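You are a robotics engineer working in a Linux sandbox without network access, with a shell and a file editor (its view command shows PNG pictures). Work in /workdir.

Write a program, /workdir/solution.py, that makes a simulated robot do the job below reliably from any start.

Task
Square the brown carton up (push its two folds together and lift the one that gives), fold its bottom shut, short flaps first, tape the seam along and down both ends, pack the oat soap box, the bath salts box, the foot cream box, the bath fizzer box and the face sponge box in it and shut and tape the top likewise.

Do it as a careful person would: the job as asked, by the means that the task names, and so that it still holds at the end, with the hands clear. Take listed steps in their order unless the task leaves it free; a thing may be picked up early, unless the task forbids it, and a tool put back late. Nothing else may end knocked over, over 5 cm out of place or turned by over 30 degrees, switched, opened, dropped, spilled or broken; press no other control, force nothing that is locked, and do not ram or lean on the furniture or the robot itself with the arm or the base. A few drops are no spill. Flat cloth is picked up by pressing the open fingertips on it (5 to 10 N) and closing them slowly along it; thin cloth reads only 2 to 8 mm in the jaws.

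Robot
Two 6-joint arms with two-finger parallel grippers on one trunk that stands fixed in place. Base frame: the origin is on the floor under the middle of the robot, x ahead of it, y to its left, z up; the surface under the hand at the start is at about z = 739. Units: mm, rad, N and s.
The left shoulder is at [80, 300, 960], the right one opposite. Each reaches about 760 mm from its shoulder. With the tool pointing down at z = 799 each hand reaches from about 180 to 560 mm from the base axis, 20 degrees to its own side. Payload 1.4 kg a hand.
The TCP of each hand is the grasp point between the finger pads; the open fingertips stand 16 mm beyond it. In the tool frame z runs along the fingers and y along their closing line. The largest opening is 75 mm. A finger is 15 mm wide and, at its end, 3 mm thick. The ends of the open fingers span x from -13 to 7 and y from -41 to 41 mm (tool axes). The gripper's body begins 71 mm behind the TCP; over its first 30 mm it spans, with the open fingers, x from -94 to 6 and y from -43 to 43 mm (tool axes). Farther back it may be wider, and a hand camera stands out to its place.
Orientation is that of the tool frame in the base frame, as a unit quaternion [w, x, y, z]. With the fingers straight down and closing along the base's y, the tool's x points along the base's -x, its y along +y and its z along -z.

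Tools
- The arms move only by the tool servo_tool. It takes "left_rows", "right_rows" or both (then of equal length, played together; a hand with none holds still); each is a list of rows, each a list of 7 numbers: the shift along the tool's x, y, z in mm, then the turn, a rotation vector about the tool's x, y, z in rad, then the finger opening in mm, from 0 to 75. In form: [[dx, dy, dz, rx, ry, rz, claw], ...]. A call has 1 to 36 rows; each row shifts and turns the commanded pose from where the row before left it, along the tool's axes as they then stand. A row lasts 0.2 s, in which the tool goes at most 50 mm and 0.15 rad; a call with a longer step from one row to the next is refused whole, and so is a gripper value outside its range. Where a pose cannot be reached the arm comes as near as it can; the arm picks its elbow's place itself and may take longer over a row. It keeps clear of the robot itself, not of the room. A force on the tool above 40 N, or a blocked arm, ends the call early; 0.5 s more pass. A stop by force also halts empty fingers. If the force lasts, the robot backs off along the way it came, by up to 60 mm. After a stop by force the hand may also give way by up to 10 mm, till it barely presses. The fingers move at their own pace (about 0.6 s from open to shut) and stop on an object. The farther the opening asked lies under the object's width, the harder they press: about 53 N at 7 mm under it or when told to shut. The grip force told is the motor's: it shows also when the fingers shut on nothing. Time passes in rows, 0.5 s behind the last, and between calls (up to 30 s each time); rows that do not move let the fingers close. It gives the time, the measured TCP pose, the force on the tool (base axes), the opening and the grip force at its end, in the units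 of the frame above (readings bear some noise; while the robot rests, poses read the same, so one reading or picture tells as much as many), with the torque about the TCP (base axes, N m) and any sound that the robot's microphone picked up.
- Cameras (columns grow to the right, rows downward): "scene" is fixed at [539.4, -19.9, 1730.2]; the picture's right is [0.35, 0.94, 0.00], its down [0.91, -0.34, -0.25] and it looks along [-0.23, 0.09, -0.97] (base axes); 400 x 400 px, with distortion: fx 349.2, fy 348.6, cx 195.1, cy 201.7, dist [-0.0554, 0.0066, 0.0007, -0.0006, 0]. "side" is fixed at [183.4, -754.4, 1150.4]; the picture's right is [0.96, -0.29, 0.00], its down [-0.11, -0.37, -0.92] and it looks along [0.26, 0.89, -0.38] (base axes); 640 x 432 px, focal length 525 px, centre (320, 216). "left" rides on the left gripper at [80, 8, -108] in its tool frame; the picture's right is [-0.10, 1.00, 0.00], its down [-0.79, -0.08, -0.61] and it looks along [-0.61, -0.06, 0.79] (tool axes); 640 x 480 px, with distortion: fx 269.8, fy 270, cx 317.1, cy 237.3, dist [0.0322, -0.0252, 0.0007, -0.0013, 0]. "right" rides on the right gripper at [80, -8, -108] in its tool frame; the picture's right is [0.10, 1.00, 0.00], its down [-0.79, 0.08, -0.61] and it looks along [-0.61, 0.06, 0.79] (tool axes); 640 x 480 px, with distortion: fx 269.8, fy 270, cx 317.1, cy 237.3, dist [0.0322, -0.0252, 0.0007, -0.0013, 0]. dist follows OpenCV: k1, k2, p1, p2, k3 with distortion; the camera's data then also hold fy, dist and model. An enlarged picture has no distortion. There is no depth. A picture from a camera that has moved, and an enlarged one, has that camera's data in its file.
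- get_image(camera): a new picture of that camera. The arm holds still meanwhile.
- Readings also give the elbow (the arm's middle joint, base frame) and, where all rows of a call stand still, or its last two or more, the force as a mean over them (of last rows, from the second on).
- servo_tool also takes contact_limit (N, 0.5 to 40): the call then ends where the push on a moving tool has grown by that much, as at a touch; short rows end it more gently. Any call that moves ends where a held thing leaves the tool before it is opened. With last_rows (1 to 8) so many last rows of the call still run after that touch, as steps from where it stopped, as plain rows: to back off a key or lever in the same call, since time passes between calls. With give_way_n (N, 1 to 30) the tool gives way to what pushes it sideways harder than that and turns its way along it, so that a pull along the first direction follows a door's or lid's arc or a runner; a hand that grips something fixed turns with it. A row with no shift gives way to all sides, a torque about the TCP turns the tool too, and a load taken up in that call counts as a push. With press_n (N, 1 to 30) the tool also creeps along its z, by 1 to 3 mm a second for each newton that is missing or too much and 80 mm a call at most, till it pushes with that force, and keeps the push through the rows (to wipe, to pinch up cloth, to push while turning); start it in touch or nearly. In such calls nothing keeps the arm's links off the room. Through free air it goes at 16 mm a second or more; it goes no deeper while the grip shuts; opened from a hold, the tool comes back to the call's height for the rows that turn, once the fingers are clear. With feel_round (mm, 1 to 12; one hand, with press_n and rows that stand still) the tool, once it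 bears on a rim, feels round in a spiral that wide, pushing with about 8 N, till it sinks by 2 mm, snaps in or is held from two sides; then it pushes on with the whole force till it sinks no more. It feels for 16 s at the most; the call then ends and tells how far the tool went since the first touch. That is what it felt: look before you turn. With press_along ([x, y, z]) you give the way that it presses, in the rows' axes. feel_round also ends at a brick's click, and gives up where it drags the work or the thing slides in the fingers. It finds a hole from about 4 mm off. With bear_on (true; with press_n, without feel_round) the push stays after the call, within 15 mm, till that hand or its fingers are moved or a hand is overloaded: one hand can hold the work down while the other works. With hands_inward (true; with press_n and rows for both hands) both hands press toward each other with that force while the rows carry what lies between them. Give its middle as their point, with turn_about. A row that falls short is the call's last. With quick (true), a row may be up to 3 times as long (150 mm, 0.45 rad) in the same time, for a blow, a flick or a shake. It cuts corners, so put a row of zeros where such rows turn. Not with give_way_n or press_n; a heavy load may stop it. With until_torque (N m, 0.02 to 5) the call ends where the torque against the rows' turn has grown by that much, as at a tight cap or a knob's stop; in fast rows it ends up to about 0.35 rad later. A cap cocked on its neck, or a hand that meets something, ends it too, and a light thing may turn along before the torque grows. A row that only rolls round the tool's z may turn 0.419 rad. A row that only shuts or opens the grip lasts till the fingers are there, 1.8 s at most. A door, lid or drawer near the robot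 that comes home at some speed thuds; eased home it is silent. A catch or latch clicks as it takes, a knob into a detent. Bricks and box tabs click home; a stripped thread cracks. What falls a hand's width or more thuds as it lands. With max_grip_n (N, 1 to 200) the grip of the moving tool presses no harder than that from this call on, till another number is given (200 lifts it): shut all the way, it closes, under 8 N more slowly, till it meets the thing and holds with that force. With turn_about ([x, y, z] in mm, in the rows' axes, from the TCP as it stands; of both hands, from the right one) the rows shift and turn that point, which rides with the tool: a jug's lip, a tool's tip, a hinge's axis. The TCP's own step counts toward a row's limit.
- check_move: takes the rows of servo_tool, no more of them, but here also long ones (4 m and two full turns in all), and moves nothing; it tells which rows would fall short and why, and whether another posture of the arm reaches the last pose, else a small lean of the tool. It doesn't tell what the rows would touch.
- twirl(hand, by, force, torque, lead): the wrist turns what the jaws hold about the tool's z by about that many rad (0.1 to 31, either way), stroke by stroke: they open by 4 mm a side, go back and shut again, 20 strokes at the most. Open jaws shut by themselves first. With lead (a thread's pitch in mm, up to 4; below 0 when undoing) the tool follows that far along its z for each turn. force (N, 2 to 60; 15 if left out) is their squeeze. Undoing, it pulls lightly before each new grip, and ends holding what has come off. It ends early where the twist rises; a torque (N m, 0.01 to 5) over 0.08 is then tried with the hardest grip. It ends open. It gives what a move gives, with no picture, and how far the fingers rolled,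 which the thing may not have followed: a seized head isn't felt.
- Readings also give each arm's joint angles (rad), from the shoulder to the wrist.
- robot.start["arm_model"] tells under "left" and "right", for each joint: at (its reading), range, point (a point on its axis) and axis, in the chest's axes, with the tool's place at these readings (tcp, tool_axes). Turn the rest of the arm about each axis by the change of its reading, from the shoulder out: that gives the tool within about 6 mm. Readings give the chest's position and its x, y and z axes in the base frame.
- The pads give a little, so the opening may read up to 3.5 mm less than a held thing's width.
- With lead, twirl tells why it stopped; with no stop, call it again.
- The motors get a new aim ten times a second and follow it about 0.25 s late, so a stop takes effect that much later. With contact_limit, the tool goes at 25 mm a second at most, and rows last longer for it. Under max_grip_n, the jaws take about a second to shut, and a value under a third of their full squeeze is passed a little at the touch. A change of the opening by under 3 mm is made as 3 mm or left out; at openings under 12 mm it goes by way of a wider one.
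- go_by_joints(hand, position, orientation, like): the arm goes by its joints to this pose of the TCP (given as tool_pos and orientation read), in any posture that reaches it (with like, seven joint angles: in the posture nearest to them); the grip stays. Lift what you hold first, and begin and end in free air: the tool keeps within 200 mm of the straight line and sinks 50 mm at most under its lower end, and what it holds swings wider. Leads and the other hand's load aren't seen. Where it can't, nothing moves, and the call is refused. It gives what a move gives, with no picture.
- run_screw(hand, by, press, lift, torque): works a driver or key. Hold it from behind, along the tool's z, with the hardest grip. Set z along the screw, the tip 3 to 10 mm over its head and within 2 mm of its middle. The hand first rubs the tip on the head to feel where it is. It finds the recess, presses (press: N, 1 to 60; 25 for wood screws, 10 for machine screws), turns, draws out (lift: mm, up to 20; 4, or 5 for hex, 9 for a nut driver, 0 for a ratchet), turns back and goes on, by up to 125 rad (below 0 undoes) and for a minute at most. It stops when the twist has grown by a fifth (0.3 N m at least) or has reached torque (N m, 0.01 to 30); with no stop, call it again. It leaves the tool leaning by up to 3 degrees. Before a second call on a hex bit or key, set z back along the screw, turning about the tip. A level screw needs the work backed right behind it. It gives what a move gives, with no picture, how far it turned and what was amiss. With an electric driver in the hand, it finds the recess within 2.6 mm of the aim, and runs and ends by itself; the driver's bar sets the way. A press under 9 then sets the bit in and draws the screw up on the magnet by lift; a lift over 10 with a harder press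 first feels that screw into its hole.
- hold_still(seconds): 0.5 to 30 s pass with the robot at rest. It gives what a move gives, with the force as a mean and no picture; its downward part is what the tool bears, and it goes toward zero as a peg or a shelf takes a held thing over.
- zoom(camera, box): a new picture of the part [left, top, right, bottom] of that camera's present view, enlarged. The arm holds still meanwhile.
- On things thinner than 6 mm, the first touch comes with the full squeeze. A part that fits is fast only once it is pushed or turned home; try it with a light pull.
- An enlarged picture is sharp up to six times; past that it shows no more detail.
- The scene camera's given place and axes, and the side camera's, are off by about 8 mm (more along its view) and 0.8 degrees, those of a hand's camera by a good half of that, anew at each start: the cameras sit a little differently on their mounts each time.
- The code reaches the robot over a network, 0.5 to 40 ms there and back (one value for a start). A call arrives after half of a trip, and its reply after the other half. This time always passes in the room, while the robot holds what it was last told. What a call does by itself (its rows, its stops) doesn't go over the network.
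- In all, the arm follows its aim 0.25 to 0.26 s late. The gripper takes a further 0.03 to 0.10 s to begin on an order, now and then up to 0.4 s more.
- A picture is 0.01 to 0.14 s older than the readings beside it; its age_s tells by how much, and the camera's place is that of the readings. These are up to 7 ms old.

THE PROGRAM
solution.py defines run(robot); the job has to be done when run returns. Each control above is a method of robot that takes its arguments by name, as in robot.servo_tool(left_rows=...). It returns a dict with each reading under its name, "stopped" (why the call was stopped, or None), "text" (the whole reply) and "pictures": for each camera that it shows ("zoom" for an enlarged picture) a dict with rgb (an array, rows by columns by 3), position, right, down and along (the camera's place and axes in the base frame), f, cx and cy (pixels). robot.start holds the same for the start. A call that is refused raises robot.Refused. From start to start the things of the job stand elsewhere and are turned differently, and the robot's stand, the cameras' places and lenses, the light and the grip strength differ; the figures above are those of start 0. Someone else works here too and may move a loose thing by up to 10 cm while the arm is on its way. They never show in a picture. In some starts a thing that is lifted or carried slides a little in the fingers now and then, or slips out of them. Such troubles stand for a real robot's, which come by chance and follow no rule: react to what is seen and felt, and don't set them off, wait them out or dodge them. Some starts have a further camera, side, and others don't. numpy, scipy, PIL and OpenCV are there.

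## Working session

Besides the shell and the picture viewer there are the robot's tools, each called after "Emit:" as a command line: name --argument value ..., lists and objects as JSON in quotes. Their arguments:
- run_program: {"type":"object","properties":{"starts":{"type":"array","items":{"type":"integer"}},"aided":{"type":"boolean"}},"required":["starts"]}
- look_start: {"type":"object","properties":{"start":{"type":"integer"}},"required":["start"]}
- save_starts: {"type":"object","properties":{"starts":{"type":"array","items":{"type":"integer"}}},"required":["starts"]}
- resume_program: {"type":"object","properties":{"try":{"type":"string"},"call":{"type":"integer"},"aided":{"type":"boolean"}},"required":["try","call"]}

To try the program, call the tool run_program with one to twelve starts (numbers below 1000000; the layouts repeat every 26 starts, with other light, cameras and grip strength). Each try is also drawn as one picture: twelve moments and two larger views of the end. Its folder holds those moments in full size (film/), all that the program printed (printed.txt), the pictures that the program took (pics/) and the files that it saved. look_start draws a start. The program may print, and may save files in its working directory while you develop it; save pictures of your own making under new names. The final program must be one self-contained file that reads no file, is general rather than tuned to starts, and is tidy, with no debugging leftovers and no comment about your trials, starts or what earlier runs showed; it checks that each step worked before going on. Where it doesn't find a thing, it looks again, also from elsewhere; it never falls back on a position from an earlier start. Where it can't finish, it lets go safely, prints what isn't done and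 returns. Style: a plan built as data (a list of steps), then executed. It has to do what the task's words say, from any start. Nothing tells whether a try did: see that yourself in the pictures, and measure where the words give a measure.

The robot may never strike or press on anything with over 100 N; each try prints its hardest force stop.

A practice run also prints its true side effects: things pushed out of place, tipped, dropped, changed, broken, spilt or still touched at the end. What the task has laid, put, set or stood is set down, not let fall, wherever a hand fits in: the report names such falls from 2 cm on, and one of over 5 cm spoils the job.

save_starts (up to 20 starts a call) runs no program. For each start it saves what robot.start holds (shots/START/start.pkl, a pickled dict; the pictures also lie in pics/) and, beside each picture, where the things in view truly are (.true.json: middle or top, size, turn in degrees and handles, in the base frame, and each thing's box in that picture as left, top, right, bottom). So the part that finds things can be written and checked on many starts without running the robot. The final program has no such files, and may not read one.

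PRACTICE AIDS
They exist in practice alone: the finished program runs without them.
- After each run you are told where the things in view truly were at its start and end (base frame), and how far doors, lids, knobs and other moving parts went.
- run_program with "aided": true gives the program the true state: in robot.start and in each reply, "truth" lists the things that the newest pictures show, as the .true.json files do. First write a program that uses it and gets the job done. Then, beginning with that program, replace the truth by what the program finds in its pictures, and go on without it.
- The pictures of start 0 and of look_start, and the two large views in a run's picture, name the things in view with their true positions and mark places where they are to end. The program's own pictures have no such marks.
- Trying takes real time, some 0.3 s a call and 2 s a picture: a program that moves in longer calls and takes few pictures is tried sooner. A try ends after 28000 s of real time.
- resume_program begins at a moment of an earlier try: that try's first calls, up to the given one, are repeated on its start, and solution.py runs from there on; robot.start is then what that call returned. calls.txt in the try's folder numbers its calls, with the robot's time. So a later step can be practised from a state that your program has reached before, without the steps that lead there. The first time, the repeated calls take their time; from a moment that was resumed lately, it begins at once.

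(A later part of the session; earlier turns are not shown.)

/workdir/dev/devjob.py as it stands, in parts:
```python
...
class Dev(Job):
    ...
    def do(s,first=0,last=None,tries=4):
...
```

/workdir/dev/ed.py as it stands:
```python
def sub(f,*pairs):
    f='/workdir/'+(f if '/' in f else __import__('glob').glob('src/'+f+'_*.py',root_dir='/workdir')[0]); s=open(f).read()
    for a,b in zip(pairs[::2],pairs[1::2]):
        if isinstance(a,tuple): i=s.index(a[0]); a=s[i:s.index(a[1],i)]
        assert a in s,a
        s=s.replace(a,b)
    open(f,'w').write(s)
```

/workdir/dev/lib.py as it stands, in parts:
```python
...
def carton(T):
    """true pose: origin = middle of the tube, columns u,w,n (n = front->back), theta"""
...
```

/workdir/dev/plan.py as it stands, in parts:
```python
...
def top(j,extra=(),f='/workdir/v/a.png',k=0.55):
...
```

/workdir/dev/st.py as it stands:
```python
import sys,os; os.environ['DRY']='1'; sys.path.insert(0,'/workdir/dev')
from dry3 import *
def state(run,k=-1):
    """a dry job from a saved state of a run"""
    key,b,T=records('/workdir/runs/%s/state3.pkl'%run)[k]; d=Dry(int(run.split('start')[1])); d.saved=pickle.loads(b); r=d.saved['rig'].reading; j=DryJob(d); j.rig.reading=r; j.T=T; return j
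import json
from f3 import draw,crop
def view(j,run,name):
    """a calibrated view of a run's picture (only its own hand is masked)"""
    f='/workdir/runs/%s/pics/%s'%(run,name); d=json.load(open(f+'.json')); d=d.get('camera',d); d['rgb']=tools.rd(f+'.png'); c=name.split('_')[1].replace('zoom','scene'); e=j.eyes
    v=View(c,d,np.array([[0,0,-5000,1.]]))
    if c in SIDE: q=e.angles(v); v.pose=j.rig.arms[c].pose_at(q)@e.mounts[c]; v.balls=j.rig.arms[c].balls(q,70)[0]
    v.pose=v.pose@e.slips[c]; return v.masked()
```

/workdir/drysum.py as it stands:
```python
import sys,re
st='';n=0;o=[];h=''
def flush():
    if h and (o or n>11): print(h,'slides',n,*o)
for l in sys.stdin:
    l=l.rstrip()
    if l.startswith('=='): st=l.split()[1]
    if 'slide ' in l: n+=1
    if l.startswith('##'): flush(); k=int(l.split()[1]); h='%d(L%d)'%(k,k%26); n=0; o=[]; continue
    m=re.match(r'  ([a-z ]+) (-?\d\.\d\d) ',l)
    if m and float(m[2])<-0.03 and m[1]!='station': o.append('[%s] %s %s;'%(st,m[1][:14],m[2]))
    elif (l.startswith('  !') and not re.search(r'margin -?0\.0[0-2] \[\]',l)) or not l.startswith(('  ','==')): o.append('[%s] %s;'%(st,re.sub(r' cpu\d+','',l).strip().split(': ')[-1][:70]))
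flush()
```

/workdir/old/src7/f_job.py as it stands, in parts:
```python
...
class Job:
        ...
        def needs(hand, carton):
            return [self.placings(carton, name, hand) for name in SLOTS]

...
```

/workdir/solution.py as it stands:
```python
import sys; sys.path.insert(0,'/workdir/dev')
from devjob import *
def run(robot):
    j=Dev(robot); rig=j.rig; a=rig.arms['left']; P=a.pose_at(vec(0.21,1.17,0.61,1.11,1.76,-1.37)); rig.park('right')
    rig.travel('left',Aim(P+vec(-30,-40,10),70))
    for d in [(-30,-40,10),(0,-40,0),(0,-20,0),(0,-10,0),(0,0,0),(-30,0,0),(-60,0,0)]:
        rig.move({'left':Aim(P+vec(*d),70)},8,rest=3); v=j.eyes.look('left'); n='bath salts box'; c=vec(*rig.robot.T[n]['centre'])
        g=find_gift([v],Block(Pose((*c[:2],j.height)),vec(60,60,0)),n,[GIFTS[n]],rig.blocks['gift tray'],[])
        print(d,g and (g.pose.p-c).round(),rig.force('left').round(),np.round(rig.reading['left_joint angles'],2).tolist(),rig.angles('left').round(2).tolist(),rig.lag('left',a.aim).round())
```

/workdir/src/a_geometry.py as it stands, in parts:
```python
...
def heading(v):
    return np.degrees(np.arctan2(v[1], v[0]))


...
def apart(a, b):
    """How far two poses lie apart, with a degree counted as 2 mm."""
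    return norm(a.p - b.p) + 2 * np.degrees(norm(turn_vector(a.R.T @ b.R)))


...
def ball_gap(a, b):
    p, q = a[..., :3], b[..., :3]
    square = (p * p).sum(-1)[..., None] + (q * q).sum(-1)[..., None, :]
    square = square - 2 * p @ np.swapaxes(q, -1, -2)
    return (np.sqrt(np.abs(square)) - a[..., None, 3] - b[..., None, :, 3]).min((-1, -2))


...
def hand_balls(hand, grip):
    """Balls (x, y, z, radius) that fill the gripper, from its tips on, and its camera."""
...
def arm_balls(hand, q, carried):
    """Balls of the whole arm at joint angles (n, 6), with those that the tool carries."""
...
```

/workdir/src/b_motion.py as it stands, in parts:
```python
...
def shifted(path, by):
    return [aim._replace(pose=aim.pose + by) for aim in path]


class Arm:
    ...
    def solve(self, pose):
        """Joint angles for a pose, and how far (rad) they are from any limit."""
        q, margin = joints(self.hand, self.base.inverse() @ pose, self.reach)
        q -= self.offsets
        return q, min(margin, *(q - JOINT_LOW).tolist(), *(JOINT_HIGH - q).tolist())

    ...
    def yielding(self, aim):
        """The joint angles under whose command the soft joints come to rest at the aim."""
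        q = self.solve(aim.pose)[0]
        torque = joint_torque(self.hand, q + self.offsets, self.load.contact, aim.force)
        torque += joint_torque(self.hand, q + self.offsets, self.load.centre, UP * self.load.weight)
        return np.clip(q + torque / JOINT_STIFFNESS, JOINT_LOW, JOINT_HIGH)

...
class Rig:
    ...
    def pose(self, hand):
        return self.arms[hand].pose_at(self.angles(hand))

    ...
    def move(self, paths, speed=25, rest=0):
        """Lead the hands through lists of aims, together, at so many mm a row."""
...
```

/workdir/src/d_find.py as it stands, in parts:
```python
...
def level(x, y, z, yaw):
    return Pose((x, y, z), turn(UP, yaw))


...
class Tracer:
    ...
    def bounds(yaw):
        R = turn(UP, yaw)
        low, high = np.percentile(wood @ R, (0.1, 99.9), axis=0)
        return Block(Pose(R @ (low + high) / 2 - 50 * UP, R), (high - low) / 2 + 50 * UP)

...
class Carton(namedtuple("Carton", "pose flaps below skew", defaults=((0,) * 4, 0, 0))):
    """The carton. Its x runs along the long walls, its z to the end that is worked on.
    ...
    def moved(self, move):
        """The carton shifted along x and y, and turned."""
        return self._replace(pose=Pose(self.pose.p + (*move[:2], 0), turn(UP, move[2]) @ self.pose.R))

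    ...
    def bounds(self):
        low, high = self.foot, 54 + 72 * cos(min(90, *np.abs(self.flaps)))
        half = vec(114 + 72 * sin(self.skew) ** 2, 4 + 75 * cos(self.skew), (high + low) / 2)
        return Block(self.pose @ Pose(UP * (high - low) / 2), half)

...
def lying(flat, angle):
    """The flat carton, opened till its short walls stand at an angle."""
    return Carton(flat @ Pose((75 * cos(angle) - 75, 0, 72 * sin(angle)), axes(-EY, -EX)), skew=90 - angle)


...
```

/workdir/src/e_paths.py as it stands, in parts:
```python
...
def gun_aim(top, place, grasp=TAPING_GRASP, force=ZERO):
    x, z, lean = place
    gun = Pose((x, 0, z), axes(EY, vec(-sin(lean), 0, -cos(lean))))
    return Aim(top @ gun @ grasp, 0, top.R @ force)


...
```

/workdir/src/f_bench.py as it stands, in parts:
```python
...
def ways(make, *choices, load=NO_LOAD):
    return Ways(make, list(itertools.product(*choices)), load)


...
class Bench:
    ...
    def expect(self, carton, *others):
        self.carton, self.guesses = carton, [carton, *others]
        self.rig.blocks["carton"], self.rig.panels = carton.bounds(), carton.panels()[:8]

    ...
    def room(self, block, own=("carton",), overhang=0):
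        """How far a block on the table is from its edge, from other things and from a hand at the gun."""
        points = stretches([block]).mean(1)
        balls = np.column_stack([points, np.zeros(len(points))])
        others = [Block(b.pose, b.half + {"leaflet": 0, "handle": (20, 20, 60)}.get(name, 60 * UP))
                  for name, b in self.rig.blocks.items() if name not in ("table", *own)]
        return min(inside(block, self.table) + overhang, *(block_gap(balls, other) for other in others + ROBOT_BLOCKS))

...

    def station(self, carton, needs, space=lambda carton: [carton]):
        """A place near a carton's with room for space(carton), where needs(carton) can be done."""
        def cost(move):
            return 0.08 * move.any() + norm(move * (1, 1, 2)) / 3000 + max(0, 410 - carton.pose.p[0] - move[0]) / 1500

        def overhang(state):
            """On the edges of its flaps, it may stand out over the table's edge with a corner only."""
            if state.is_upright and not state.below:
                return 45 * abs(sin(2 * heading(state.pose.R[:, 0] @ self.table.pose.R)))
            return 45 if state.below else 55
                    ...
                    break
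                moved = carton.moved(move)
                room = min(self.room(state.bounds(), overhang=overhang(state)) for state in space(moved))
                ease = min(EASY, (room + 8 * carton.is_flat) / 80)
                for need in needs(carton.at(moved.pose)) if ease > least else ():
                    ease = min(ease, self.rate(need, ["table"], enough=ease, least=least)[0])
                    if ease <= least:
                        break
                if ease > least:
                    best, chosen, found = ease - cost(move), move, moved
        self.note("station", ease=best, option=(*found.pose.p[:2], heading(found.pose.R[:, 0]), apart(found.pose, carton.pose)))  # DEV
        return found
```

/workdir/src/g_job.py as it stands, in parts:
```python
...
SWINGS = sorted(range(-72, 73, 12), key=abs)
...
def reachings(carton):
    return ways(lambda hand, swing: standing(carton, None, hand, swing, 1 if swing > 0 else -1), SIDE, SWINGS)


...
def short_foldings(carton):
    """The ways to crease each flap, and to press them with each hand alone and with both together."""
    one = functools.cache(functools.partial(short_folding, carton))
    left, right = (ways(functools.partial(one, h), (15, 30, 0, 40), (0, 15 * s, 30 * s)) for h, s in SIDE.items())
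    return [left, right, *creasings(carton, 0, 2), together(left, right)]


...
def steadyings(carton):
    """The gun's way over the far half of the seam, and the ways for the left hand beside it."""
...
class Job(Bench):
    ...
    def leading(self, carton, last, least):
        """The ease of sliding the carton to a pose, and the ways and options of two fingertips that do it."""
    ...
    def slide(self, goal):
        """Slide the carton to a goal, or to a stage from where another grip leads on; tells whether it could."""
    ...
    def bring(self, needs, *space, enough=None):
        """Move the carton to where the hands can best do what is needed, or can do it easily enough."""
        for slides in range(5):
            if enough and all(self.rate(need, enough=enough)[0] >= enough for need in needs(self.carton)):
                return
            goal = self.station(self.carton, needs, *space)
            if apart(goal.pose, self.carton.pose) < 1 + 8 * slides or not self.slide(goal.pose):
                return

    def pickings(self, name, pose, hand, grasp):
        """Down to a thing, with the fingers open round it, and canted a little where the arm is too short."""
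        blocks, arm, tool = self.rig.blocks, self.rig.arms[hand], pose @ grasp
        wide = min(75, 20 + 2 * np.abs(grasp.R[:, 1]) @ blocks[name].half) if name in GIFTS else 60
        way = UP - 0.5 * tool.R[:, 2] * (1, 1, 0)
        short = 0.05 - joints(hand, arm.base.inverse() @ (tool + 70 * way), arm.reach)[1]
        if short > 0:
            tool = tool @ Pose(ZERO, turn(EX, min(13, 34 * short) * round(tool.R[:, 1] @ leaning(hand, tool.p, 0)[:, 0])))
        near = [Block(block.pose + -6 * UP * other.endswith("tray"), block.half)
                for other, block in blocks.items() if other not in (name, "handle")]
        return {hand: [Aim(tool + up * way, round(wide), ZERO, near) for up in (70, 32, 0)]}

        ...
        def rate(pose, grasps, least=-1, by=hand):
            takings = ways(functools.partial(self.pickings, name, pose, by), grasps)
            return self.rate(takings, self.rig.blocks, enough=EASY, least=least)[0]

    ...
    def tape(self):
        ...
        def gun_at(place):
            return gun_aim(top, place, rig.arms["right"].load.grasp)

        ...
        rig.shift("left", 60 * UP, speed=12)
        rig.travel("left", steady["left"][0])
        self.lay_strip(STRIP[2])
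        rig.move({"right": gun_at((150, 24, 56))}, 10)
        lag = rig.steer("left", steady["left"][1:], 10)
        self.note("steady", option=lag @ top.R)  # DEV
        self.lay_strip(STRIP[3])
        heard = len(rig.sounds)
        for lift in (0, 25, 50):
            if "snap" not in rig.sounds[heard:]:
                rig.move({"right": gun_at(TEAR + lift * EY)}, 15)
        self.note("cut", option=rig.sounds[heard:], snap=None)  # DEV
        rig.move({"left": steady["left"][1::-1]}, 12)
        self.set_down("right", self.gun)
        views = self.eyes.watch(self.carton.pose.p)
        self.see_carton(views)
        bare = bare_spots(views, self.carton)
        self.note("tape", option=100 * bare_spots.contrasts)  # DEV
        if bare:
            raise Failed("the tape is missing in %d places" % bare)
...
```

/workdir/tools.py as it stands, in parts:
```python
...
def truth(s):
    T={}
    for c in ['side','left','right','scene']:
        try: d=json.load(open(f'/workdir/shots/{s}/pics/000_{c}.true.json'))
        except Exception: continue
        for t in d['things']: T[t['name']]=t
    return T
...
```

```bash
cd /workdir/dev && cat > tear3.py <<'E'
from st import *
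for run,k in [('122_start132',19),('122_start145',19),('122_start134',19),('122_start153',19),('122_start132',7),('122_start145',7)]:
    j=state(run,k); c=j.carton; rig=j.rig; L,R=rig.arms['left'],rig.arms['right']
    e,o,p=j.rate(steadyings(c)[1],enough=.35); la=p['left'][-1]; out=[]
    for d in ((0,0,0),(0,0,25),(0,20,20),(0,40,40),(20,0,0),(0,20,0)):
        ra=gun_aim(c.top,TEAR); ra=ra._replace(pose=ra.pose+c.top.R@vec(*d)); R.load=GUN; qr=R.yielding(ra); m=R.solve(ra.pose)[1]; R.load=NO_LOAD
        A=arm_balls('left',L.yielding(la)[None],hand_balls('left',0)); B=arm_balls('right',qr[None],hand_balls('right',75))
        out.append('%d(%.2f)'%(ball_gap(A,B)[0],m))
    print(run,k,*out)
E
timeout 550 python3 tear3.py; cd ..; for r in 122_start132 122_start134 122_start145; do grep -n "meet the other" -A3 runs/$r/log.txt | cut -c1-200; done; grep -h "^  cut" runs/12[2]*/log.txt | sort | uniq -c
```

```text
122_start132 19 12(0.54) 4(0.54) 18(0.50) 19(0.46) 0(0.51) 23(0.50)
122_start145 19 23(0.65) 11(0.65) 25(0.61) 33(0.58) 6(0.61) 29(0.61)
122_start134 19 5(0.52) -1(0.52) 5(0.48) 18(0.44) -10(0.49) 12(0.48)
122_start153 19 47(0.70) 35(0.81) 53(0.76) 65(0.73) 33(0.71) 60(0.69)
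122_start132 7 29(0.84) 35(0.91) 51(0.84) 67(0.85) 25(0.87) 48(0.77)
122_start145 7 97(0.55) 95(0.64) 115(0.58) 136(0.62) 102(0.56) 116(0.50)
266:  >> right hand out of reach, approached as far as the arm can: row 7 (row 7: the arm would meet the other arm; short by 13.0 mm and 0.0 rad)
267:  >> right hand out of reach, approached as far as the arm can: row 1 (row 1: the arm would meet the other arm; short by 13.0 mm and 0.0 rad)
268:  >> right hand out of reach, approached as far as the arm can: row 1 (row 1: the arm would meet the other arm; short by 13.0 mm and 0.0 rad)
269-  cut  () 
270-#868 cut L e[-2  1 -1] F[-1 -1 15] w0 R e[  4  -1 -61] F[ 0  0 -5] w22 c[ 440 -134  789] az117 w90 th89.6 kb90 fb90 lb90 kt90 ft90 lt90
271-  load  (0.5 1.1 0 0) 
272:  >> right hand out of reach, approached as far as the arm can: row 1 (row 1: the arm would meet the other arm; short by 9.0 mm and 0.0 rad)
273-  >> heard: snap
274-  cut  (snap) 
275-#903 cut L e[ 4  3 -2] F[ 1  0 16] w0 R e[  0  -3 -22] F[-1 -2 -5] w22 c[ 433 -114  793] az-61 w89 th90.1 kb90 fb90 lb90 kt90 ft90 lt90 rt90
261:  >> right hand out of reach, approached as far as the arm can: row 7 (row 7: the arm would meet the other arm; short by 14.0 mm and 0.0 rad)
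262:  >> right hand out of reach, approached as far as the arm can: row 1 (row 1: the arm would meet the other arm; short by 13.0 mm and 0.0 rad)
263:  >> right hand out of reach, approached as far as the arm can: row 1 (row 1: the arm would meet the other arm; short by 14.0 mm and 0.0 rad)
264-  cut  () 
265-#862 cut L e[7 3 1] F[ 1  1 16] w0 R e[  4  -1 -66] F[ 0  0 -5] w22 c[ 464 -118  784] az123 w87 th89.4 kb90 fb90 lb90 kt90 ft90 lt90 rt90
266-  load  (0 1.5 0 -0) 
      2   cut  () 
     16   cut  (snap) 
```

```bash
cd /workdir/dev && python3 - <<'E'
from ed import *
sub('g','''        for lift in (0, 25, 50):
            if "snap" not in rig.sounds[heard:]:
                rig.move({"right": gun_at(TEAR + lift * EY)}, 15)
''','''        for more in (0, 25, 50, 75):
            if "snap" not in rig.sounds[heard:]:
                rig.move({"right": shifted([gun_at(TEAR)], top.R @ (0, more, more))}, 15)
''')
E
cd .. && cat dryl.sh go.sh build.py; (timeout 570 sh dryl.sh "1018 149" 1) 2>&1 | tail -40
```

```text
# dryl.sh "LIST" [first last]
L=$1; shift; rm -f /tmp/dry_*.txt
echo $L | tr ' ' '\n' | xargs -P2 -I{} sh -c "python3 dev/dry3.py {} $* > /tmp/dry_{}.txt 2>&1"
cat /tmp/dry_*.txt | python3 drysum.py
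cat > /workdir/solution.py <<F
import sys; sys.path.insert(0,'/workdir/dev')
from devjob import *
def run(robot): logged(robot,$1)
F
"""Concatenate src/*.py into solution.py (without inter-module imports and DEV lines)."""
import glob,re,sys
head='''"""Square up a flat carton, fold and tape its bottom, pack five boxes in it, and fold and tape its top.

The job is the list PLAN at the end of the file. The sections before it hold, in turn: the arms'
geometry, their motion, the cameras, the finding of things, the hands' paths, the state of the
table, and the steps.
"""
'''
parts=[]
for f in sorted(glob.glob('/workdir/src/[a-g]_*.py')):
    L=[l for l in open(f).read().splitlines() if '# DEV' not in l and not re.match(r'from [a-g]_\w+ import',l)]
    parts.append('\n'.join(L).strip('\n'))
open(sys.argv[1] if sys.argv[1:] else '/workdir/solution.py','w').write(head+'\n\n\n'.join(parts)+'\n')
1018(L4) slides 3 [6] steadying the  -0.15; [6] the arms have no room for steadying the carton;
149(L19) slides 12 [11] ! ('left', 681, 614, 586, 293, 239) margin 0.77 ['gift tray'];
```

```bash
cd /workdir && grep -n "for more in" -A2 src/g_job.py; cut -c1-200 /tmp/dry_1018.txt | tail -50; sed -n '80,100p' dev/dry3.py; cat dev/plan.py
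```

```text
552:        for more in (0, 25, 50, 75):
553-            if "snap" not in rig.sounds[heard:]:
554-                rig.move({"right": shifted([gun_at(TEAR)], top.R @ (0, more, more))}, 15)
##### 1018
== 1 push the carton's folds (0 s, #1)
  station 0.00 (408 -127 70.9 127) cpu21
  slide 0.16 (363,-142/86 [140.  -3.   0.] ((10 0 0) (10 0 75))) cpu21
  lags  (0,0/0,0 0,0/0,0 0,0/0,0 0,0/0,0 0,0/0,0 0,0/0,0 0,0/0,0 0,0/0,0) cpu21
  station 0.03 (408 -130 70.9 78.1) cpu39
  slide 0.14 (385,-134/75 [140.  -3.   0.] ((10 0 75) (10 0 0))) cpu39
  lags  (0,0/0,0 0,0/0,0 0,0/0,0 0,0/0,0 0,0/0,0 0,0/0,0 0,0/0,0 0,0/0,0) cpu39
  station 0.06 (400 -135 67.7 16) cpu47
  squaring 0.30 (16 30 0.2) cpu47
  squaring 0.57 (0 42 0) cpu47
  landed  ([ -4. -16.   0.] [0. 0. 0.]) cpu47
  shut  ([ -4. -16.   0.] [0. 0. 0.] 380 9) cpu47
== 2 square the carton up (91 s, #56)
  squaring 0.30 (0 30 0.2) cpu48
  squaring 0.56 (0 42 0.2) cpu48
  span  241 cpu48
== 3 stand it with its (134 s, #73)
  station 0.11 (417 -62.2 -11.9 176) cpu49
  slide 0.01 (417,-62/76 [117.   0. -22.] ((25 36 0) (25 36 180))) cpu49
  lags  (0,0/0,0 0,0/0,0 0,0/0,0 0,0/0,0 0,0/0,0 0,0/0,0) cpu50
  station -0.14 (280 99.6 88.4 251) cpu349
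  standing the carton up 0.10 (left 24 -1) cpu349
== 4 fold the short bottom (180 s, #105)
  station 0.10 (416 -58.3 105 241) cpu355
  creasing a flap 0.20 (left 36 1 -22) cpu356
  creasing a flap 0.31 (left -36 -1 0) cpu356
  station 0.10 (418 -48.5 88.4 202) cpu357
  the short flaps 0.37 ((15 15) (15 0)) cpu357
== 5 fold the long bottom (264 s, #145)
  station -0.13 (461 -17.8 161 360) cpu362
  creasing a flap 0.25 (right 60 1 0) cpu363
  a long flap 0.48 (0 left ([-0.1  0.9 -0.5] 65.1 -1.1)) cpu363
  creasing a flap 0.27 (left 36 1 -44) cpu363
  a long flap 0.37 (80 left ([ 0.5 -0.7 -0.5] 61.3 1.18)) cpu364
== 6 tape the bottom seam (371 s, #195)
  station -0.11 (457 -2.7 169 358) cpu370
  steadying the carton -0.15 None cpu370
tape the bottom seam along and down both ends: the arms have no room for steadying the carton
    for n in map(int,sys.argv[1].split(',')):
        print('#####',n); j=job(n)
        try: j.do(*(list(map(int,sys.argv[2:])) or [1]),tries=1)
        except Stop: pass
def why(rig,paths,ignore=('carton','table')):
    for h,P in paths.items():
        o=[]
        for a in P:
            q,m=rig.arms[h].solve(a.pose); b=rig.arms[h].balls(q,a.grip); lim=np.minimum(q-JOINT_LOW,JOINT_HIGH-q)
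            C=[(m-.05,'j%d'%lim.argmin() if lim.min()<=m else 'reach')]+[(block_gap(b[:,6:],k)[0]/25,'near%d'%i) for i,k in enumerate(a.near)]+[(block_gap(b,k)[0]/60,str(n)[:6]) for n,k in [*enumerate(ROBOT_BLOCKS),*rig.blocks.items()] if n not in ignore]
            o.append('%.2f:%s'%min(C))
        print('   ',h,*o)
from st import *
def top(j,extra=(),f='/workdir/v/a.png',k=0.55):
    im=np.full((int(1150*k),int(1700*k),3),255,np.uint8); P=lambda p:(int((850-p[1])*k),int((1100-p[0])*k))
    for x in range(0,1100,100): cv2.line(im,P((x,850)),P((x,-850)),(230,230,230)); cv2.putText(im,str(x),P((x,850)),0,.35,(0,0,0))
    for y in range(-800,801,100): cv2.line(im,P((1100,y)),P((-50,y)),(230,230,230)); cv2.putText(im,str(y),P((1075,y)),0,.35,(0,0,0))
    def box(b,c):
        C=b.pose@(np.array(list(itertools.product((-1,1),repeat=3)))*b.half); H=cv2.convexHull(np.array([P(p) for p in C])); cv2.polylines(im,[H],True,c,1)
    for b in [*j.rig.blocks.values(),*ROBOT_BLOCKS]: box(b,(0,0,0))
    for e,c in extra:
        if isinstance(e,Block): box(e,c)
        else: cv2.line(im,P(e[0]),P(e[1]),c); cv2.circle(im,P(e[0]),2,c)
    cv2.imwrite(f,im[:,:,::-1])
```

```bash
cd /workdir/dev && cat > t1.py <<'E'
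from plan import *
j=job(1018)
c=Carton(level(280,100,j.height+125,88.4))
c=c._replace(pose=level(280,100,j.height+c.foot,88.4))
top(j,[(c.bounds(),(255,0,0)),(c._replace(pose=level(461,-18,j.height+c.foot,161)).bounds(),(0,0,255))])
print(j.height)
import glob
for n in sorted(int(os.path.basename(d)) for d in glob.glob('/workdir/shots/*')):
    if n%26==4:
        T=tools.truth(n); print(n,T['brown carton']['centre'],T['brown carton']['yaw'])
E
python3 t1.py; ls -d ../runs/*_start{4,30,56,82,108,134} 2>/dev/null | tail; for r in $(ls -d ../runs/*_start{30,56,82,108,134} 2>/dev/null); do echo $r $(grep -m1 -o "c\[[^]]*\]" $r/log.txt); done
```

```text
743.2554107805286
4 [420.0, -104.0, 738.0] -93.0
1018 [322.0, -82.0, 751.0] -93.0
1044 [322.0, -82.0, 736.0] -93.0
1070 [322.0, -82.0, 736.0] -93.0
../runs/074_start4
../runs/075_start4
../runs/076_start4
../runs/077_start4
../runs/091_start30
../runs/101_start4
../runs/104_start56
../runs/108_start82
../runs/116_start108
../runs/122_start134
../runs/091_start30 c[ 390 -153 747]
../runs/104_start56 c[ 391 -152 742]
../runs/108_start82 c[ 431 -183 743]
../runs/116_start108 c[ 444 -181 745]
../runs/122_start134 c[ 411 -143 747]
```

View /workdir/v/a.png

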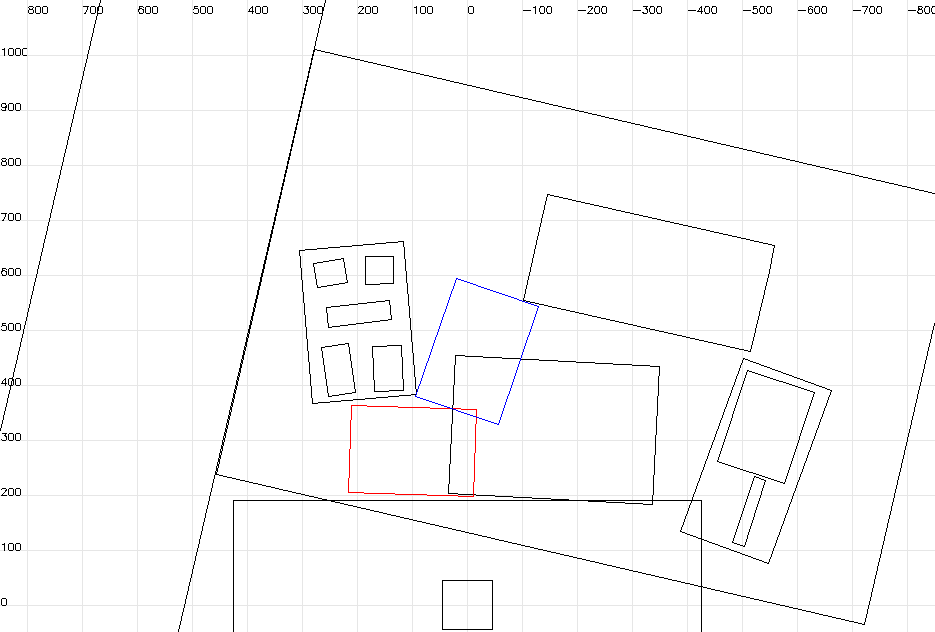

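```bash
cd /workdir && grep -n "^def standing" -A32 src/e_paths.py; grep -n "^def find_leaflet" -A32 src/d_find.py; cd dev; cat > t1.py <<'E'
from plan import *
j=job(1018); print(j.rig.blocks['leaflet'].pose.p, j.rig.blocks['leaflet'].half)
T=tools.truth(1018); print({k:v for k,v in T.items() if 'leaf' in k})
c=lying(level(400,-135,j.height+7,67.7),90); print(c.pose.p, heading(c.pose.R[:,0]))
c=c.moved((417-c.pose.p[0],-62-c.pose.p[1],76-heading(c.pose.R[:,0]))); j.expect(c)
print(j.rate(reachings(c))[:2])
up=c._replace(pose=level(*c.pose.p[:2], j.height + c.foot, heading(c.pose.R[:, 0])))
for mv in ((0,0,0),(0,0,24),(0,0,-24),(-30,0,0),(-30,40,16),(-60,0,0),(0,0,60)):
    last=up.moved(mv); e,o,p=j.rate(ways(functools.partial(standing, c, last.pose), SIDE, SWINGS, (1, -1)),['table'])
    print(mv,'%.2f'%e,o,'room',j.room(last.bounds()).round(), ['%.2f'%j.rate(w,['table'],enough=.25)[0] for w in short_foldings(last)]); why(j.rig,p)
E
timeout 500 python3 t1.py
```

```text
85:def standing(carton, last, hand, swing, flip):
86-    """Take the upper long flap of the lying carton, tip it up, carry it by that flap and set it down."""
87-    first, foot = carton.pose, carton.foot
88-
89-    def aim(pose, bend, grip, weight=0, off=0):
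90-        return Aim(flap_grasp(pose @ Pose((0, -77, 51)), bend, swing, flip, off), grip, weight * UP)
91-
92-    def tipped(angle):
93-        return first @ Pose((0, 79, -foot), turn(EX, angle)) @ Pose((0, -79, foot))
94-
95-    before = aim(first + -15 * UP, -22, 70)._replace(near=Carton(first + -15 * UP, (0, 0, 0, -22)).panels()[4:8])
96-    path = [Aim(before.pose + first.R @ (0, -17, 42), 70), before]
97-    if last:
98-        path += [aim(first, -22, 20), aim(tipped(10), -12, 12), aim(tipped(16), -6, 0, 1), aim(tipped(22), 0, 0, 1)]
99-        for t in (0.25, 0.5, 0.75, 1):
100-            pose = tipped(22).toward(last, t)
101-            lowest = pose.p[2] - np.abs(pose.R[2]) @ (114, 79, foot)
102-            path.append(aim(pose + (last.p[2] - foot + 32 - lowest) * UP, 0, 0, 1.5))
103-        path += [aim(last, 0, 0), aim(last, 0, 40, off=40)]
104-    return {hand: path}
105-
106-
107-def creasing(carton, k, hand, swing, flip, along):
108-    """Pinch a flap and turn it in, which breaks its crease with no push on the carton."""
109-    hinge = carton.pose @ level(0, 0, 0, 90 * k) @ level((112, 77)[k % 2], along, (47, 51)[k % 2], 90)
110-    flaps, start = carton.panels()[4:8], carton.flaps[k]
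111-
112-    def aim(bend, grip, off=0, near=flaps[:k] + flaps[k + 1:]):
113-        return Aim(flap_grasp(hinge, bend, swing, flip, off), grip, ZERO, near)
114-
115-    return {hand: [aim(start, 50, 34), aim(start, 50, 0, flaps), aim(start, 0), aim(25, 0), aim(48, 0), aim(28, 0),
116-                   aim(28, 40), aim(28, 40, 34)]}
117-
302:def find_leaflet(views, table):
303-    sheet = solid((298, 420, 0))
304-    guess = table.pose @ Pose(table.half * (-1, 1, 1) + (500, -550, 130), turn(EY, -60))
305-    for reach, swing in ((80, 12), (200, 40)):
306-        pose, support = Tracer(views).locate(sheet, guess, reach, range(-swing, swing + 1, 4), 10)
307-        if support > 0.55:
308-            break
309-    return Block(pose.back(25), vec(150, 212, 28))
310-
311-
312-def flat_shape(flat):
313-    """The flat carton and the two slots between its upper flaps."""
314-    slots = [Block(flat @ Pose((-35, s * 88, 4)), 37 * EY) for s in (-1, 1)]
315-    return [Block(flat, vec(186, 126, 4))] + slots
316-
317-
318-class Carton(namedtuple("Carton", "pose flaps below skew", defaults=((0,) * 4, 0, 0))):
319-    """The carton. Its x runs along the long walls, its z to the end that is worked on.
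320-
321-    The flaps there go round from +x (short, long, short, long), in degrees inward;
322-    below is the angle of those at the other end, and skew how far it is from square.
323-    """
324-
325-    @property
326-    def top(self):
327-        return self.pose @ Pose(51 * UP)
328-
329-    @property
330-    def foot(self):
331-        """How far it reaches from its middle to the end that is not worked on."""
332-        return 53 if self.below else 126
333-
334-    @property
[ 603.3 -330.3  860.8] [150. 212.  28.]
{}
[ 371.5 -204.4  822.3] -112.30000000000001
(np.float64(-0.28147888982686026), ('left', 72))
(0, 0, 0) -0.28 ('left', 72, 1) room 27.0 ['0.27', '0.63', '0.18', '0.17', '0.27']
    left 0.04:0 0.13:j3 0.21:j3 0.43:j3 0.53:j2 0.58:j4 0.52:j4 0.45:j4 0.31:reach -0.02:reach 0.07:reach -0.06:reach
(0, 0, 24) -0.26 ('left', 24, -1) room 27.0 ['0.66', '0.29', '0.21', '0.50', '0.29']
    left 0.18:j2 0.25:j5 0.25:j5 0.28:j5 0.29:j5 0.30:j5 0.10:j5 -0.06:j5 -0.18:j5 -0.26:j5 -0.26:j5 -0.25:j5
(0, 0, -24) -0.45 ('right', -72, -1) room 19.0 ['0.21', '0.75', '0.24', '0.18', '0.21']
    right -0.09:j3 -0.21:j3 -0.06:j3 0.11:j2 0.17:j2 0.24:j2 0.54:j2 0.73:j2 0.85:j2 0.85:j4 0.81:j2 0.83:j4
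(-30, 0, 0) -0.18 ('left', 36, -1) room 35.0 ['0.43', '0.62', '0.18', '0.10', '0.43']
    left 0.16:j2 -0.18:near3 0.30:j5 0.31:j5 0.32:j5 0.33:j5 0.24:j5 0.18:j5 0.15:j5 -0.12:reach -0.03:reach -0.17:reach
(-30, 40, 16) -0.10 ('left', 24, -1) room 0.0 ['0.61', '0.52', '0.18', '0.18', '0.52']
    left 0.18:j2 0.25:j5 0.25:j5 0.28:j5 0.29:j5 0.30:j5 0.14:j5 0.03:j5 -0.04:j5 -0.07:j5 -0.07:j5 -0.06:j5
(-60, 0, 0) -0.18 ('left', 36, -1) room 43.0 ['0.48', '0.59', '0.18', '0.10', '0.48']
    left 0.16:j2 -0.18:near3 0.30:j5 0.31:j5 0.32:j5 0.33:j5 0.23:j5 0.16:j5 0.12:j5 0.04:reach 0.11:j5 -0.01:reach
(0, 0, 60) -0.28 ('left', 72, 1) room 12.0 ['0.68', '0.20', '0.35', '0.38', '0.20']
    left 0.04:0 0.13:j3 0.21:j3 0.43:j3 0.53:j2 0.58:j4 0.79:j2 0.91:j2 0.99:j2 1.00:j2 0.92:j2 0.98:j2
```

```bash
cd /workdir/dev; cat > t1.py <<'E'
from plan import *
j=job(1018)
c0=lying(level(400,-135,j.height+7,67.7),90); j.expect(c0)
e,o,p=j.rate(reachings(c0)); print(e,o); why(j.rig,p)
for x,y,a in ((417,-62,-104),(417,-62,-80),(417,-62,-60),(400,-100,-130),(400,-100,-150),(380,-200,-140),(380,-200,-160)):
  c=c0.moved((x-c0.pose.p[0],y-c0.pose.p[1],a-heading(c0.pose.R[:,0]))); j.expect(c)
  e,o,p=j.rate(reachings(c)); print('==',x,y,a,'%.2f'%e,o,'room',j.room(c.bounds()).round(),'slide %.2f'%j.leading(c0,c.pose,-.3)[0]); why(j.rig,p)
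  up=c._replace(pose=level(*c.pose.p[:2], j.height + c.foot, heading(c.pose.R[:, 0])))
  for mv in ((0,0,0),(0,0,24),(0,0,-24),(-30,0,0)):
    last=up.moved(mv); e,o,p=j.rate(ways(functools.partial(standing, c, last.pose), SIDE, SWINGS, (1, -1)),['table'])
    print(mv,'%.2f'%e,o,'room',j.room(last.bounds()).round(), ['%.2f'%j.rate(w,['table'],enough=.25)[0] for w in short_foldings(last)])
    if a==-104: why(j.rig,p)
E
timeout 500 python3 t1.py
```

```text
-0.7840483145375714 ('right', 72)
    right -0.78:j3 -0.50:j3
== 417 -62 -104 -0.74 ('right', 60) room 16.0 slide 0.28
    right -0.74:reach -0.43:reach
(0, 0, 0) -0.74 ('right', 60, 1) room 27.0 ['-1.35', '-1.10', '0.17', '0.18', '-1.35']
    right -0.74:reach -0.43:reach -0.45:j3 -0.44:j3 -0.41:j3 -0.25:j3 0.17:j3 0.40:j4 0.58:j4 0.80:j4 0.79:j2 0.78:j4
(0, 0, 24) -0.74 ('right', 60, 1) room 27.0 ['-1.58', '-0.77', '0.50', '0.21', '-1.58']
    right -0.74:reach -0.43:reach -0.45:j3 -0.44:j3 -0.41:j3 -0.25:j3 -0.32:j3 -0.12:j3 0.16:j3 0.47:j4 0.47:j4 0.36:j3
(0, 0, -24) -0.74 ('right', 60, 1) room 19.0 ['-0.90', '-1.09', '0.18', '0.24', '-1.26']
    right -0.74:reach -0.43:reach -0.45:j3 -0.44:j3 -0.41:j3 -0.25:j3 0.31:j4 0.58:j4 0.92:j4 0.85:j2 0.75:j2 0.87:j2
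(-30, 0, 0) -0.74 ('right', 60, 1) room 35.0 ['-1.27', '-0.98', '0.10', '0.18', '-1.37']
    right -0.74:reach -0.43:reach -0.45:j3 -0.44:j3 -0.41:j3 -0.25:j3 0.21:j3 0.40:j4 0.60:j4 0.81:j2 0.70:j2 0.82:j4
== 417 -62 -80 -0.05 ('left', -72) room -11.0 slide -0.03
    left -0.05:reach 0.16:j4
(0, 0, 0) -0.05 ('left', -72, -1) room 27.0 ['-1.58', '-0.77', '0.50', '0.21', '-1.58']
(0, 0, 24) -0.05 ('left', -72, -1) room 9.0 ['-1.33', '-0.58', '0.32', '0.33', '-1.33']
(0, 0, -24) -0.05 ('left', -72, -1) room 27.0 ['-1.35', '-1.10', '0.17', '0.18', '-1.35']
(-30, 0, 0) -0.05 ('left', -72, -1) room 34.0 ['-1.44', '-0.71', '0.49', '0.30', '-1.44']
== 417 -62 -60 0.24 ('left', -60) room 0.0 slide -0.06
    left 0.24:j4 0.29:j4
(0, 0, 0) 0.24 ('left', -60, -1) room 11.0 ['-1.38', '-0.60', '0.26', '0.28', '-1.38']
(0, 0, 24) 0.24 ('left', -60, -1) room 20.0 ['-1.11', '-0.21', '0.26', '0.27', '-1.11']
(0, 0, -24) 0.24 ('left', -60, -1) room 32.0 ['-1.61', '-0.83', '0.49', '0.18', '-1.61']
(-30, 0, 0) 0.24 ('left', -60, -1) room 17.0 ['-1.23', '-0.64', '0.38', '0.27', '-1.23']
== 400 -100 -130 0.19 ('right', 72) room 0.0 slide 0.11
    right 0.20:j4 0.19:near3
(0, 0, 0) 0.19 ('right', 72, 1) room 40.0 ['-1.04', '-1.08', '0.18', '0.18', '-1.31']
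(0, 0, 24) 0.19 ('right', 72, 1) room 66.0 ['-1.48', '-0.89', '0.18', '0.18', '-1.48']
(0, 0, -24) 0.19 ('right', 72, 1) room 15.0 ['-0.48', '-0.92', '0.19', '0.18', '-1.13']
(-30, 0, 0) 0.19 ('right', 72, 1) room 46.0 ['-0.98', '-0.95', '0.06', '0.30', '-1.25']
== 400 -100 -150 0.29 ('right', 60) room -12.0 slide -0.07
    right 0.29:j4 0.37:j4
(0, 0, 0) 0.29 ('right', 60, 1) room 16.0 ['-0.58', '-0.97', '0.19', '0.18', '-1.17']
(0, 0, 24) 0.29 ('right', 60, 1) room 47.0 ['-1.24', '-1.06', '0.18', '0.19', '-1.30']
(0, 0, -24) 0.29 ('right', 60, 1) room 20.0 ['-0.09', '-0.66', '0.18', '0.01', '-0.86']
(-30, 0, 0) 0.29 ('right', 60, 1) room 42.0 ['-0.62', '-0.89', '0.26', '0.18', '-1.17']
== 380 -200 -140 0.11 ('right', 60) room -14.0 slide -0.11
    right 0.11:j4 0.11:j4
(0, 0, 0) 0.11 ('right', 60, 1) room 19.0 ['-1.37', '-0.90', '-0.19', '0.14', '-1.37']
(0, 0, 24) 0.11 ('right', 60, 1) room 45.0 ['-1.85', '-0.80', '0.18', '0.30', '-1.85']
(0, 0, -24) 0.11 ('right', 60, 1) room 14.0 ['-0.87', '-0.80', '-0.21', '-0.02', '-1.19']
(-30, 0, 0) 0.11 ('right', 60, 1) room 22.0 ['-1.34', '-0.92', '-0.18', '0.05', '-1.34']
== 380 -200 -160 0.19 ('right', 72) room -10.0 slide -0.09
    right 0.29:j4 0.19:near3
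(0, 0, 0) 0.19 ('right', 72, 1) room 13.0 ['-1.10', '-0.80', '-0.21', '0.02', '-1.22']
(0, 0, 24) 0.19 ('right', 72, 1) room 22.0 ['-1.46', '-0.86', '-0.11', '0.18', '-1.46']
(0, 0, -24) 0.19 ('right', 72, 1) room 24.0 ['-0.85', '-0.74', '0.02', '0.02', '-0.74']
(-30, 0, 0) 0.19 ('right', 72, 1) room 26.0 ['-0.91', '-0.82', '-0.21', '0.02', '-1.01']
```

```bash
cd /workdir/dev; cat > t1.py <<'E'
from plan import *
j=job(1018)
try: j.do(1,3,tries=1)
except Stop: pass
print(j.carton.pose.p,heading(j.carton.pose.R[:,0]),j.carton.is_upright)
c0=j.carton
j.bring(lambda carton: [reachings(carton)], enough=-0.02)
c=j.carton
e,o,p=j.rate(reachings(c)); print(c.pose.p,heading(c.pose.R[:,0]),e,o); why(j.rig,p)
up=c._replace(pose=level(*c.pose.p[:2], j.height + c.foot, heading(c.pose.R[:, 0])))
for mv in ((0,0,0),(0,0,24),(0,0,-24),(-30,0,0),(0,0,48),(-30,0,24)):
    last=up.moved(mv); e,o,p=j.rate(ways(functools.partial(standing, c, last.pose), SIDE, SWINGS, (1, -1)),['table'])
    print(mv,'%.2f'%e,o,'room',j.room(last.bounds()).round(), ['%.2f'%j.rate(w,['table'],enough=.25)[0] for w in short_foldings(last)]); why(j.rig,p)
for x,y,a in ((417,-62,76),(417,-62,50),(417,-62,30),(417,-62,10),(417,-62,-12),(417,-62,100),(417,-62,120),(440,-50,76)):
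  d=c.moved((x-c.pose.p[0],y-c.pose.p[1],a-heading(c.pose.R[:,0])))
  e,o,p=j.rate(reachings(d)); print('==',x,y,a,'%.2f'%e,o,'room',j.room(d.bounds()).round(),'slide %.2f'%j.leading(c,d.pose,-.3)[0]); why(j.rig,p)
E
timeout 280 python3 t1.py 2>&1 | tail -40 | cut -c1-200; grep -n "def do" -A16 devjob.py
```

```text
  shut  ([ -4. -16.   0.] [0. 0. 0.] 380 9) cpu43
== 2 square the carton up (91 s, #56)
  squaring 0.30 (0 30 0.2) cpu43
  squaring 0.56 (0 42 0.2) cpu43
  span  241 cpu44
  syncs 2
[417.2 -62.2 822.3] 76.0774242376848 False
  station 0.11 (417 -62.2 -11.9 176) cpu45
  slide 0.01 (417,-62/76 [117.   0. -22.] ((25 36 0) (25 36 180))) cpu45
  lags  (0,0/0,0 0,0/0,0 0,0/0,0 0,0/0,0 0,0/0,0 0,0/0,0) cpu45
[430.4 -70.4 822.3] 76.44405080896043 0.028747554622923013 ('right', 0)
    right 0.20:0 0.31:j4
(0, 0, 0) -0.18 ('right', -36, 1) room 33.0 ['0.36', '0.61', '0.18', '0.18', '0.36']
    right 0.00:j5 -0.18:near3 0.07:j2 0.12:j5 0.14:j5 0.16:j5 0.03:j5 -0.05:j5 -0.08:j5 -0.08:j5 -0.08:j5 -0.06:j5
(0, 0, 24) -0.23 ('right', -36, 1) room 13.0 ['0.58', '0.49', '0.21', '0.52', '0.49']
    right 0.00:j5 -0.18:near3 0.07:j2 0.12:j5 0.14:j5 0.16:j5 0.13:j5 0.17:j5 0.26:j5 -0.19:j3 -0.00:j3 -0.23:j3
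(0, 0, -24) -0.18 ('right', -24, -1) room 29.0 ['0.12', '0.75', '0.18', '0.18', '0.12']
    right 0.09:0 0.41:0 0.48:j2 0.53:j2 0.57:j2 0.61:j2 0.98:j4 0.55:reach 0.24:reach 0.06:reach 0.19:reach 0.01:reach
(-30, 0, 0) -0.18 ('right', -36, 1) room 41.0 ['0.35', '0.61', '0.18', '0.18', '0.35']
    right 0.00:j5 -0.18:near3 0.07:j2 0.12:j5 0.14:j5 0.16:j5 0.02:j5 -0.06:j5 -0.10:j5 -0.09:j5 -0.09:j5 -0.07:j5
(0, 0, 48) -0.24 ('left', 60, 1) room -4.0 ['0.76', '0.28', '0.32', '0.26', '0.28']
    left 0.10:0 0.26:j3 0.34:j2 0.47:j2 0.56:j2 0.59:j5 0.91:j5 0.94:reach 0.73:reach 0.64:reach 0.75:reach 0.65:reach
(-30, 0, 24) -0.18 ('right', -36, 1) room 40.0 ['0.72', '0.28', '0.30', '0.50', '0.28']
    right 0.00:j5 -0.18:near3 0.07:j2 0.12:j5 0.14:j5 0.16:j5 0.12:j5 0.16:j5 0.25:j5 0.02:j3 0.16:j3 -0.10:j3
== 417 -62 76 -0.28 ('left', 72) room 16.0 slide 0.24
    left 0.04:0 0.13:j3
== 417 -62 50 0.26 ('right', -24) room -13.0 slide -0.05
    right 0.26:j4 0.27:j4
== 417 -62 30 0.34 ('left', 0) room -8.0 slide -0.04
    left 0.34:j2 0.44:j2
== 417 -62 10 0.59 ('left', -12) room -6.0 slide -0.30
    left 0.59:j4 0.66:j2
== 417 -62 -12 0.59 ('left', -36) room 20.0 slide -0.30
    left 0.59:j4 0.69:j4
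== 417 -62 100 -0.36 ('right', -60) room -11.0 slide -0.03
    right -0.17:j2 -0.03:j2
== 417 -62 120 0.03 ('left', 24) room 0.0 slide -0.18
    left 0.18:0 0.30:j4
== 440 -50 76 0.22 ('right', 0) room -1.0 slide 0.15
    right 0.29:0 0.31:j4
47:    def do(s,first=0,last=None,tries=4):
48-        first=first or s.rig.robot.step
49-        if last and last<0: last=first-last
50-        for k,step in list(enumerate(PLAN))[first:last]:
51-            s.rig.wait(.5); print('== %d %s (%.0f s, #%d)'%(k,' '.join(step.goal.split()[:4]),s.rig.reading['clock'],s.rig.robot.n),flush=True); s.rig.robot.save(True); s.left=tries
52-            if not s.attempt(step): print('GIVEN UP'); break
53-        if last is None: s.attempt(Step('clear',Job.let_go))
54-        Y=getattr(s.rig,'syncs',[]); print('  syncs',len(Y),*['%s%s%d>%d'%(h,'*'*a,x,y) for h,a,x,y in Y if abs(x-y)>4])
55-        s.rig.wait(.5); s.rig.robot.save(True)
56-class Stop(Exception): pass
57-def logged(robot,*a):
58-    with open('log.txt','w') as f, contextlib.redirect_stdout(f):
59-        try: Dev(robot).do(*a)
60-        except Stop: print('STOPPED')
61-        except Exception: print('CRASH',traceback.format_exc()[-500:].replace('\n','|'))
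62-    L=open('log.txt').read().splitlines(); k=''
63-    for l in L:
```

```bash
cd /workdir/dev && python3 - <<'E'
from ed import *
sub('g',('''        for slides in range(5):
            if enough and''','    def pickings'),'''        if enough and all(self.rate(need, enough=enough)[0] >= enough for need in needs(self.carton)):
            return
        is_hemmed_in = False
        for slides in range(6):
            goal = self.station(self.carton, needs, *space, leading=is_hemmed_in and self.leading)
            if apart(goal.pose, self.carton.pose) < 1 + 8 * (slides - is_hemmed_in):
                return
            if not self.slide(goal.pose):
                if is_hemmed_in:
                    return
                is_hemmed_in = True

''')
sub('f','''space=lambda carton: [carton]):
        """A place near a carton's with room for space(carton), where needs(carton) can be done."""''','''space=lambda carton: [carton], leading=None):
        """A place near a carton's with room for space(carton), where needs(carton) can be done.

        With leading, the ease of sliding it there in one go counts too.
        """''','''                if ease > least:
                    best, chosen, found''','''                if leading and ease > least and move.any():
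                    ease = min(ease, 3 * leading(carton, moved.pose, 0)[0] - 0.15)
                if ease > least:
                    best, chosen, found''')
E
cd .. ; (timeout 280 sh dryl.sh "1018 1044" 1) 2>&1 | tail -40; grep -h "^==\|station\|slide" /tmp/dry_1018.txt | cut -c1-120
```

```text
== 1 push the carton's folds (0 s, #1)
  station 0.00 (408 -127 70.9 127) cpu19
  slide 0.16 (363,-142/86 [140.  -3.   0.] ((10 0 0) (10 0 75))) cpu19
  station 0.03 (408 -130 70.9 78.1) cpu36
  slide 0.14 (385,-134/75 [140.  -3.   0.] ((10 0 75) (10 0 0))) cpu36
  station 0.06 (400 -135 67.7 16) cpu44
== 2 square the carton up (91 s, #56)
== 3 stand it with its (134 s, #73)
  station 0.11 (417 -62.2 -11.9 176) cpu46
  slide 0.01 (417,-62/76 [117.   0. -22.] ((25 36 0) (25 36 180))) cpu46
  station 0.11 (400 -60.4 0.444 184) cpu47
  slide 0.01 (415,-65/38 [117.   0. -22.] ((65 31 -33) (5 31 213))) cpu47
  station 0.13 (388 -59.3 7.62 94) cpu48
  slide 0.01 (402,-59/23 [117. -35. -22.] ((65 25 230) (5 36 180))) cpu51
  station 0.15 (408 -60.2 -4.07 56) cpu51
  slide 0.01 (407,-60/23 [117.   0. -22.] ((65 25 230) (45 36 180))) cpu52
  station 0.15 (408 -59.8 -5.64 56) cpu53
  station -0.10 (408 -59.8 22.4 0) cpu95
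  station 0.08 (408 -59.8 50.4 56) cpu131
== 4 fold the short bottom (255 s, #156)
  station 0.18 (406 -59.1 50.7 0) cpu135
  station 0.20 (410 -58.8 51 0) cpu136
== 5 fold the long bottom (337 s, #194)
  station -0.09 (441 -28.7 -5.03 154) cpu154
  slide 0.23 (440,-28/-5 [  0.  82. -22.] ((25 36 0) (65 36 180))) cpu154
  station -0.06 (441 -31.3 175 8) cpu164
== 6 tape the bottom seam (488 s, #267)
  station -0.04 (436 -23 175 18) cpu171
  slide 0.26 (435,-23/175 [  0. -82. -22.] ((25 36 0) (25 36 180))) cpu172
  station -0.06 (437 -25.1 177 18) cpu181
  slide 0.27 (437,-25/176 [  0. -82. -22.] ((25 36 0) (25 36 180))) cpu182
  station 0.04 (435 -17.8 176 0) cpu186
== 7 turn the carton over (713 s, #406)
  station -0.15 (283 -24.9 87.9 326) cpu210
  slide 0.30 (357,-19/131 [ 0. 82. 10.] ((45 36 0) (25 36 180))) cpu211
  station -0.12 (297 -15.1 78.7 164) cpu229
  slide 0.16 (327,-15/130 [117.  35.  10.] ((5 36 0) (45 36 180))) cpu230
  station -0.11 (290 -23.5 83.5 140) cpu248
  slide 0.17 (354,-16/117 [-60.  82.  10.] ((65 31 -33) (5 36 180))) cpu250
  station -0.09 (283 -28.1 87 127) cpu267
  slide 0.30 (283,-28/86 [117.   0.  10.] ((5 36 0) (25 31 213))) cpu267
  station -0.00 (281 -24.4 88.7 0) cpu276
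```

```bash
cd /workdir && pkill -f dry3.py; (timeout 560 sh dryl.sh "1017 5 1031 10" 1) 2>&1 | tail
```

```text
10(L10) slides 10 [6] ! ('right', 686, 559) margin 1.01 [1];
1017(L3) slides 11 [2] ! ('left', 686, 361, 310, 131) margin 0.89 ['gift tray']; [9] ! ('left', 686, 623, 234, 128) margin 0.24 ['wall']; [9] ! ('left', 686, 623, 256) margin 0.24 ['wall']; [11] ! ('left', 686, 623, 244) margin 0.12 ['gift tray']; [13] ! ('left', 686, 619, 591, 298, 244) margin 0.18 ['gift tray'];
1031(L17) slides 16 [6] relay -0.12; [6] ! ('right', 686, 541, 234, 128) margin -0.08 []; [6] ! ('right', 686, 541, 244) margin -0.08 []; [6] ! ('right', 686, 541, 247) margin -0.08 []; [6] ! ('right', 686, 541, 256) margin -0.08 []; [6] ! ('right', 686, 547) margin -0.16 []; [6] ! ('right', 686, 562, 266, 128) margin -0.08 []; [6] ! ('right', 686, 562, 269) margin -0.08 []; [6] ! ('right', 686, 562, 273) margin -0.08 []; [6] ! ('right', 686, 562, 275, 260) margin -0.08 ['tape tray']; [6] ! ('right', 686, 562, 275, 261) margin -0.08 ['tape tray']; [6] ! ('right', 686, 562, 276) margin -0.08 []; [18] relay -0.12;
5(L5) slides 12 [11] ! ('left', 686, 619, 591, 298, 244) margin 0.23 ['gift tray'];
```

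```bash
cd /workdir && cp src/*.py old/src128/ && sh go.sh "0,None,6" && cat solution.py
```

```text
import sys; sys.path.insert(0,'/workdir/dev')
from devjob import *
def run(robot): logged(robot,0,None,6)
```

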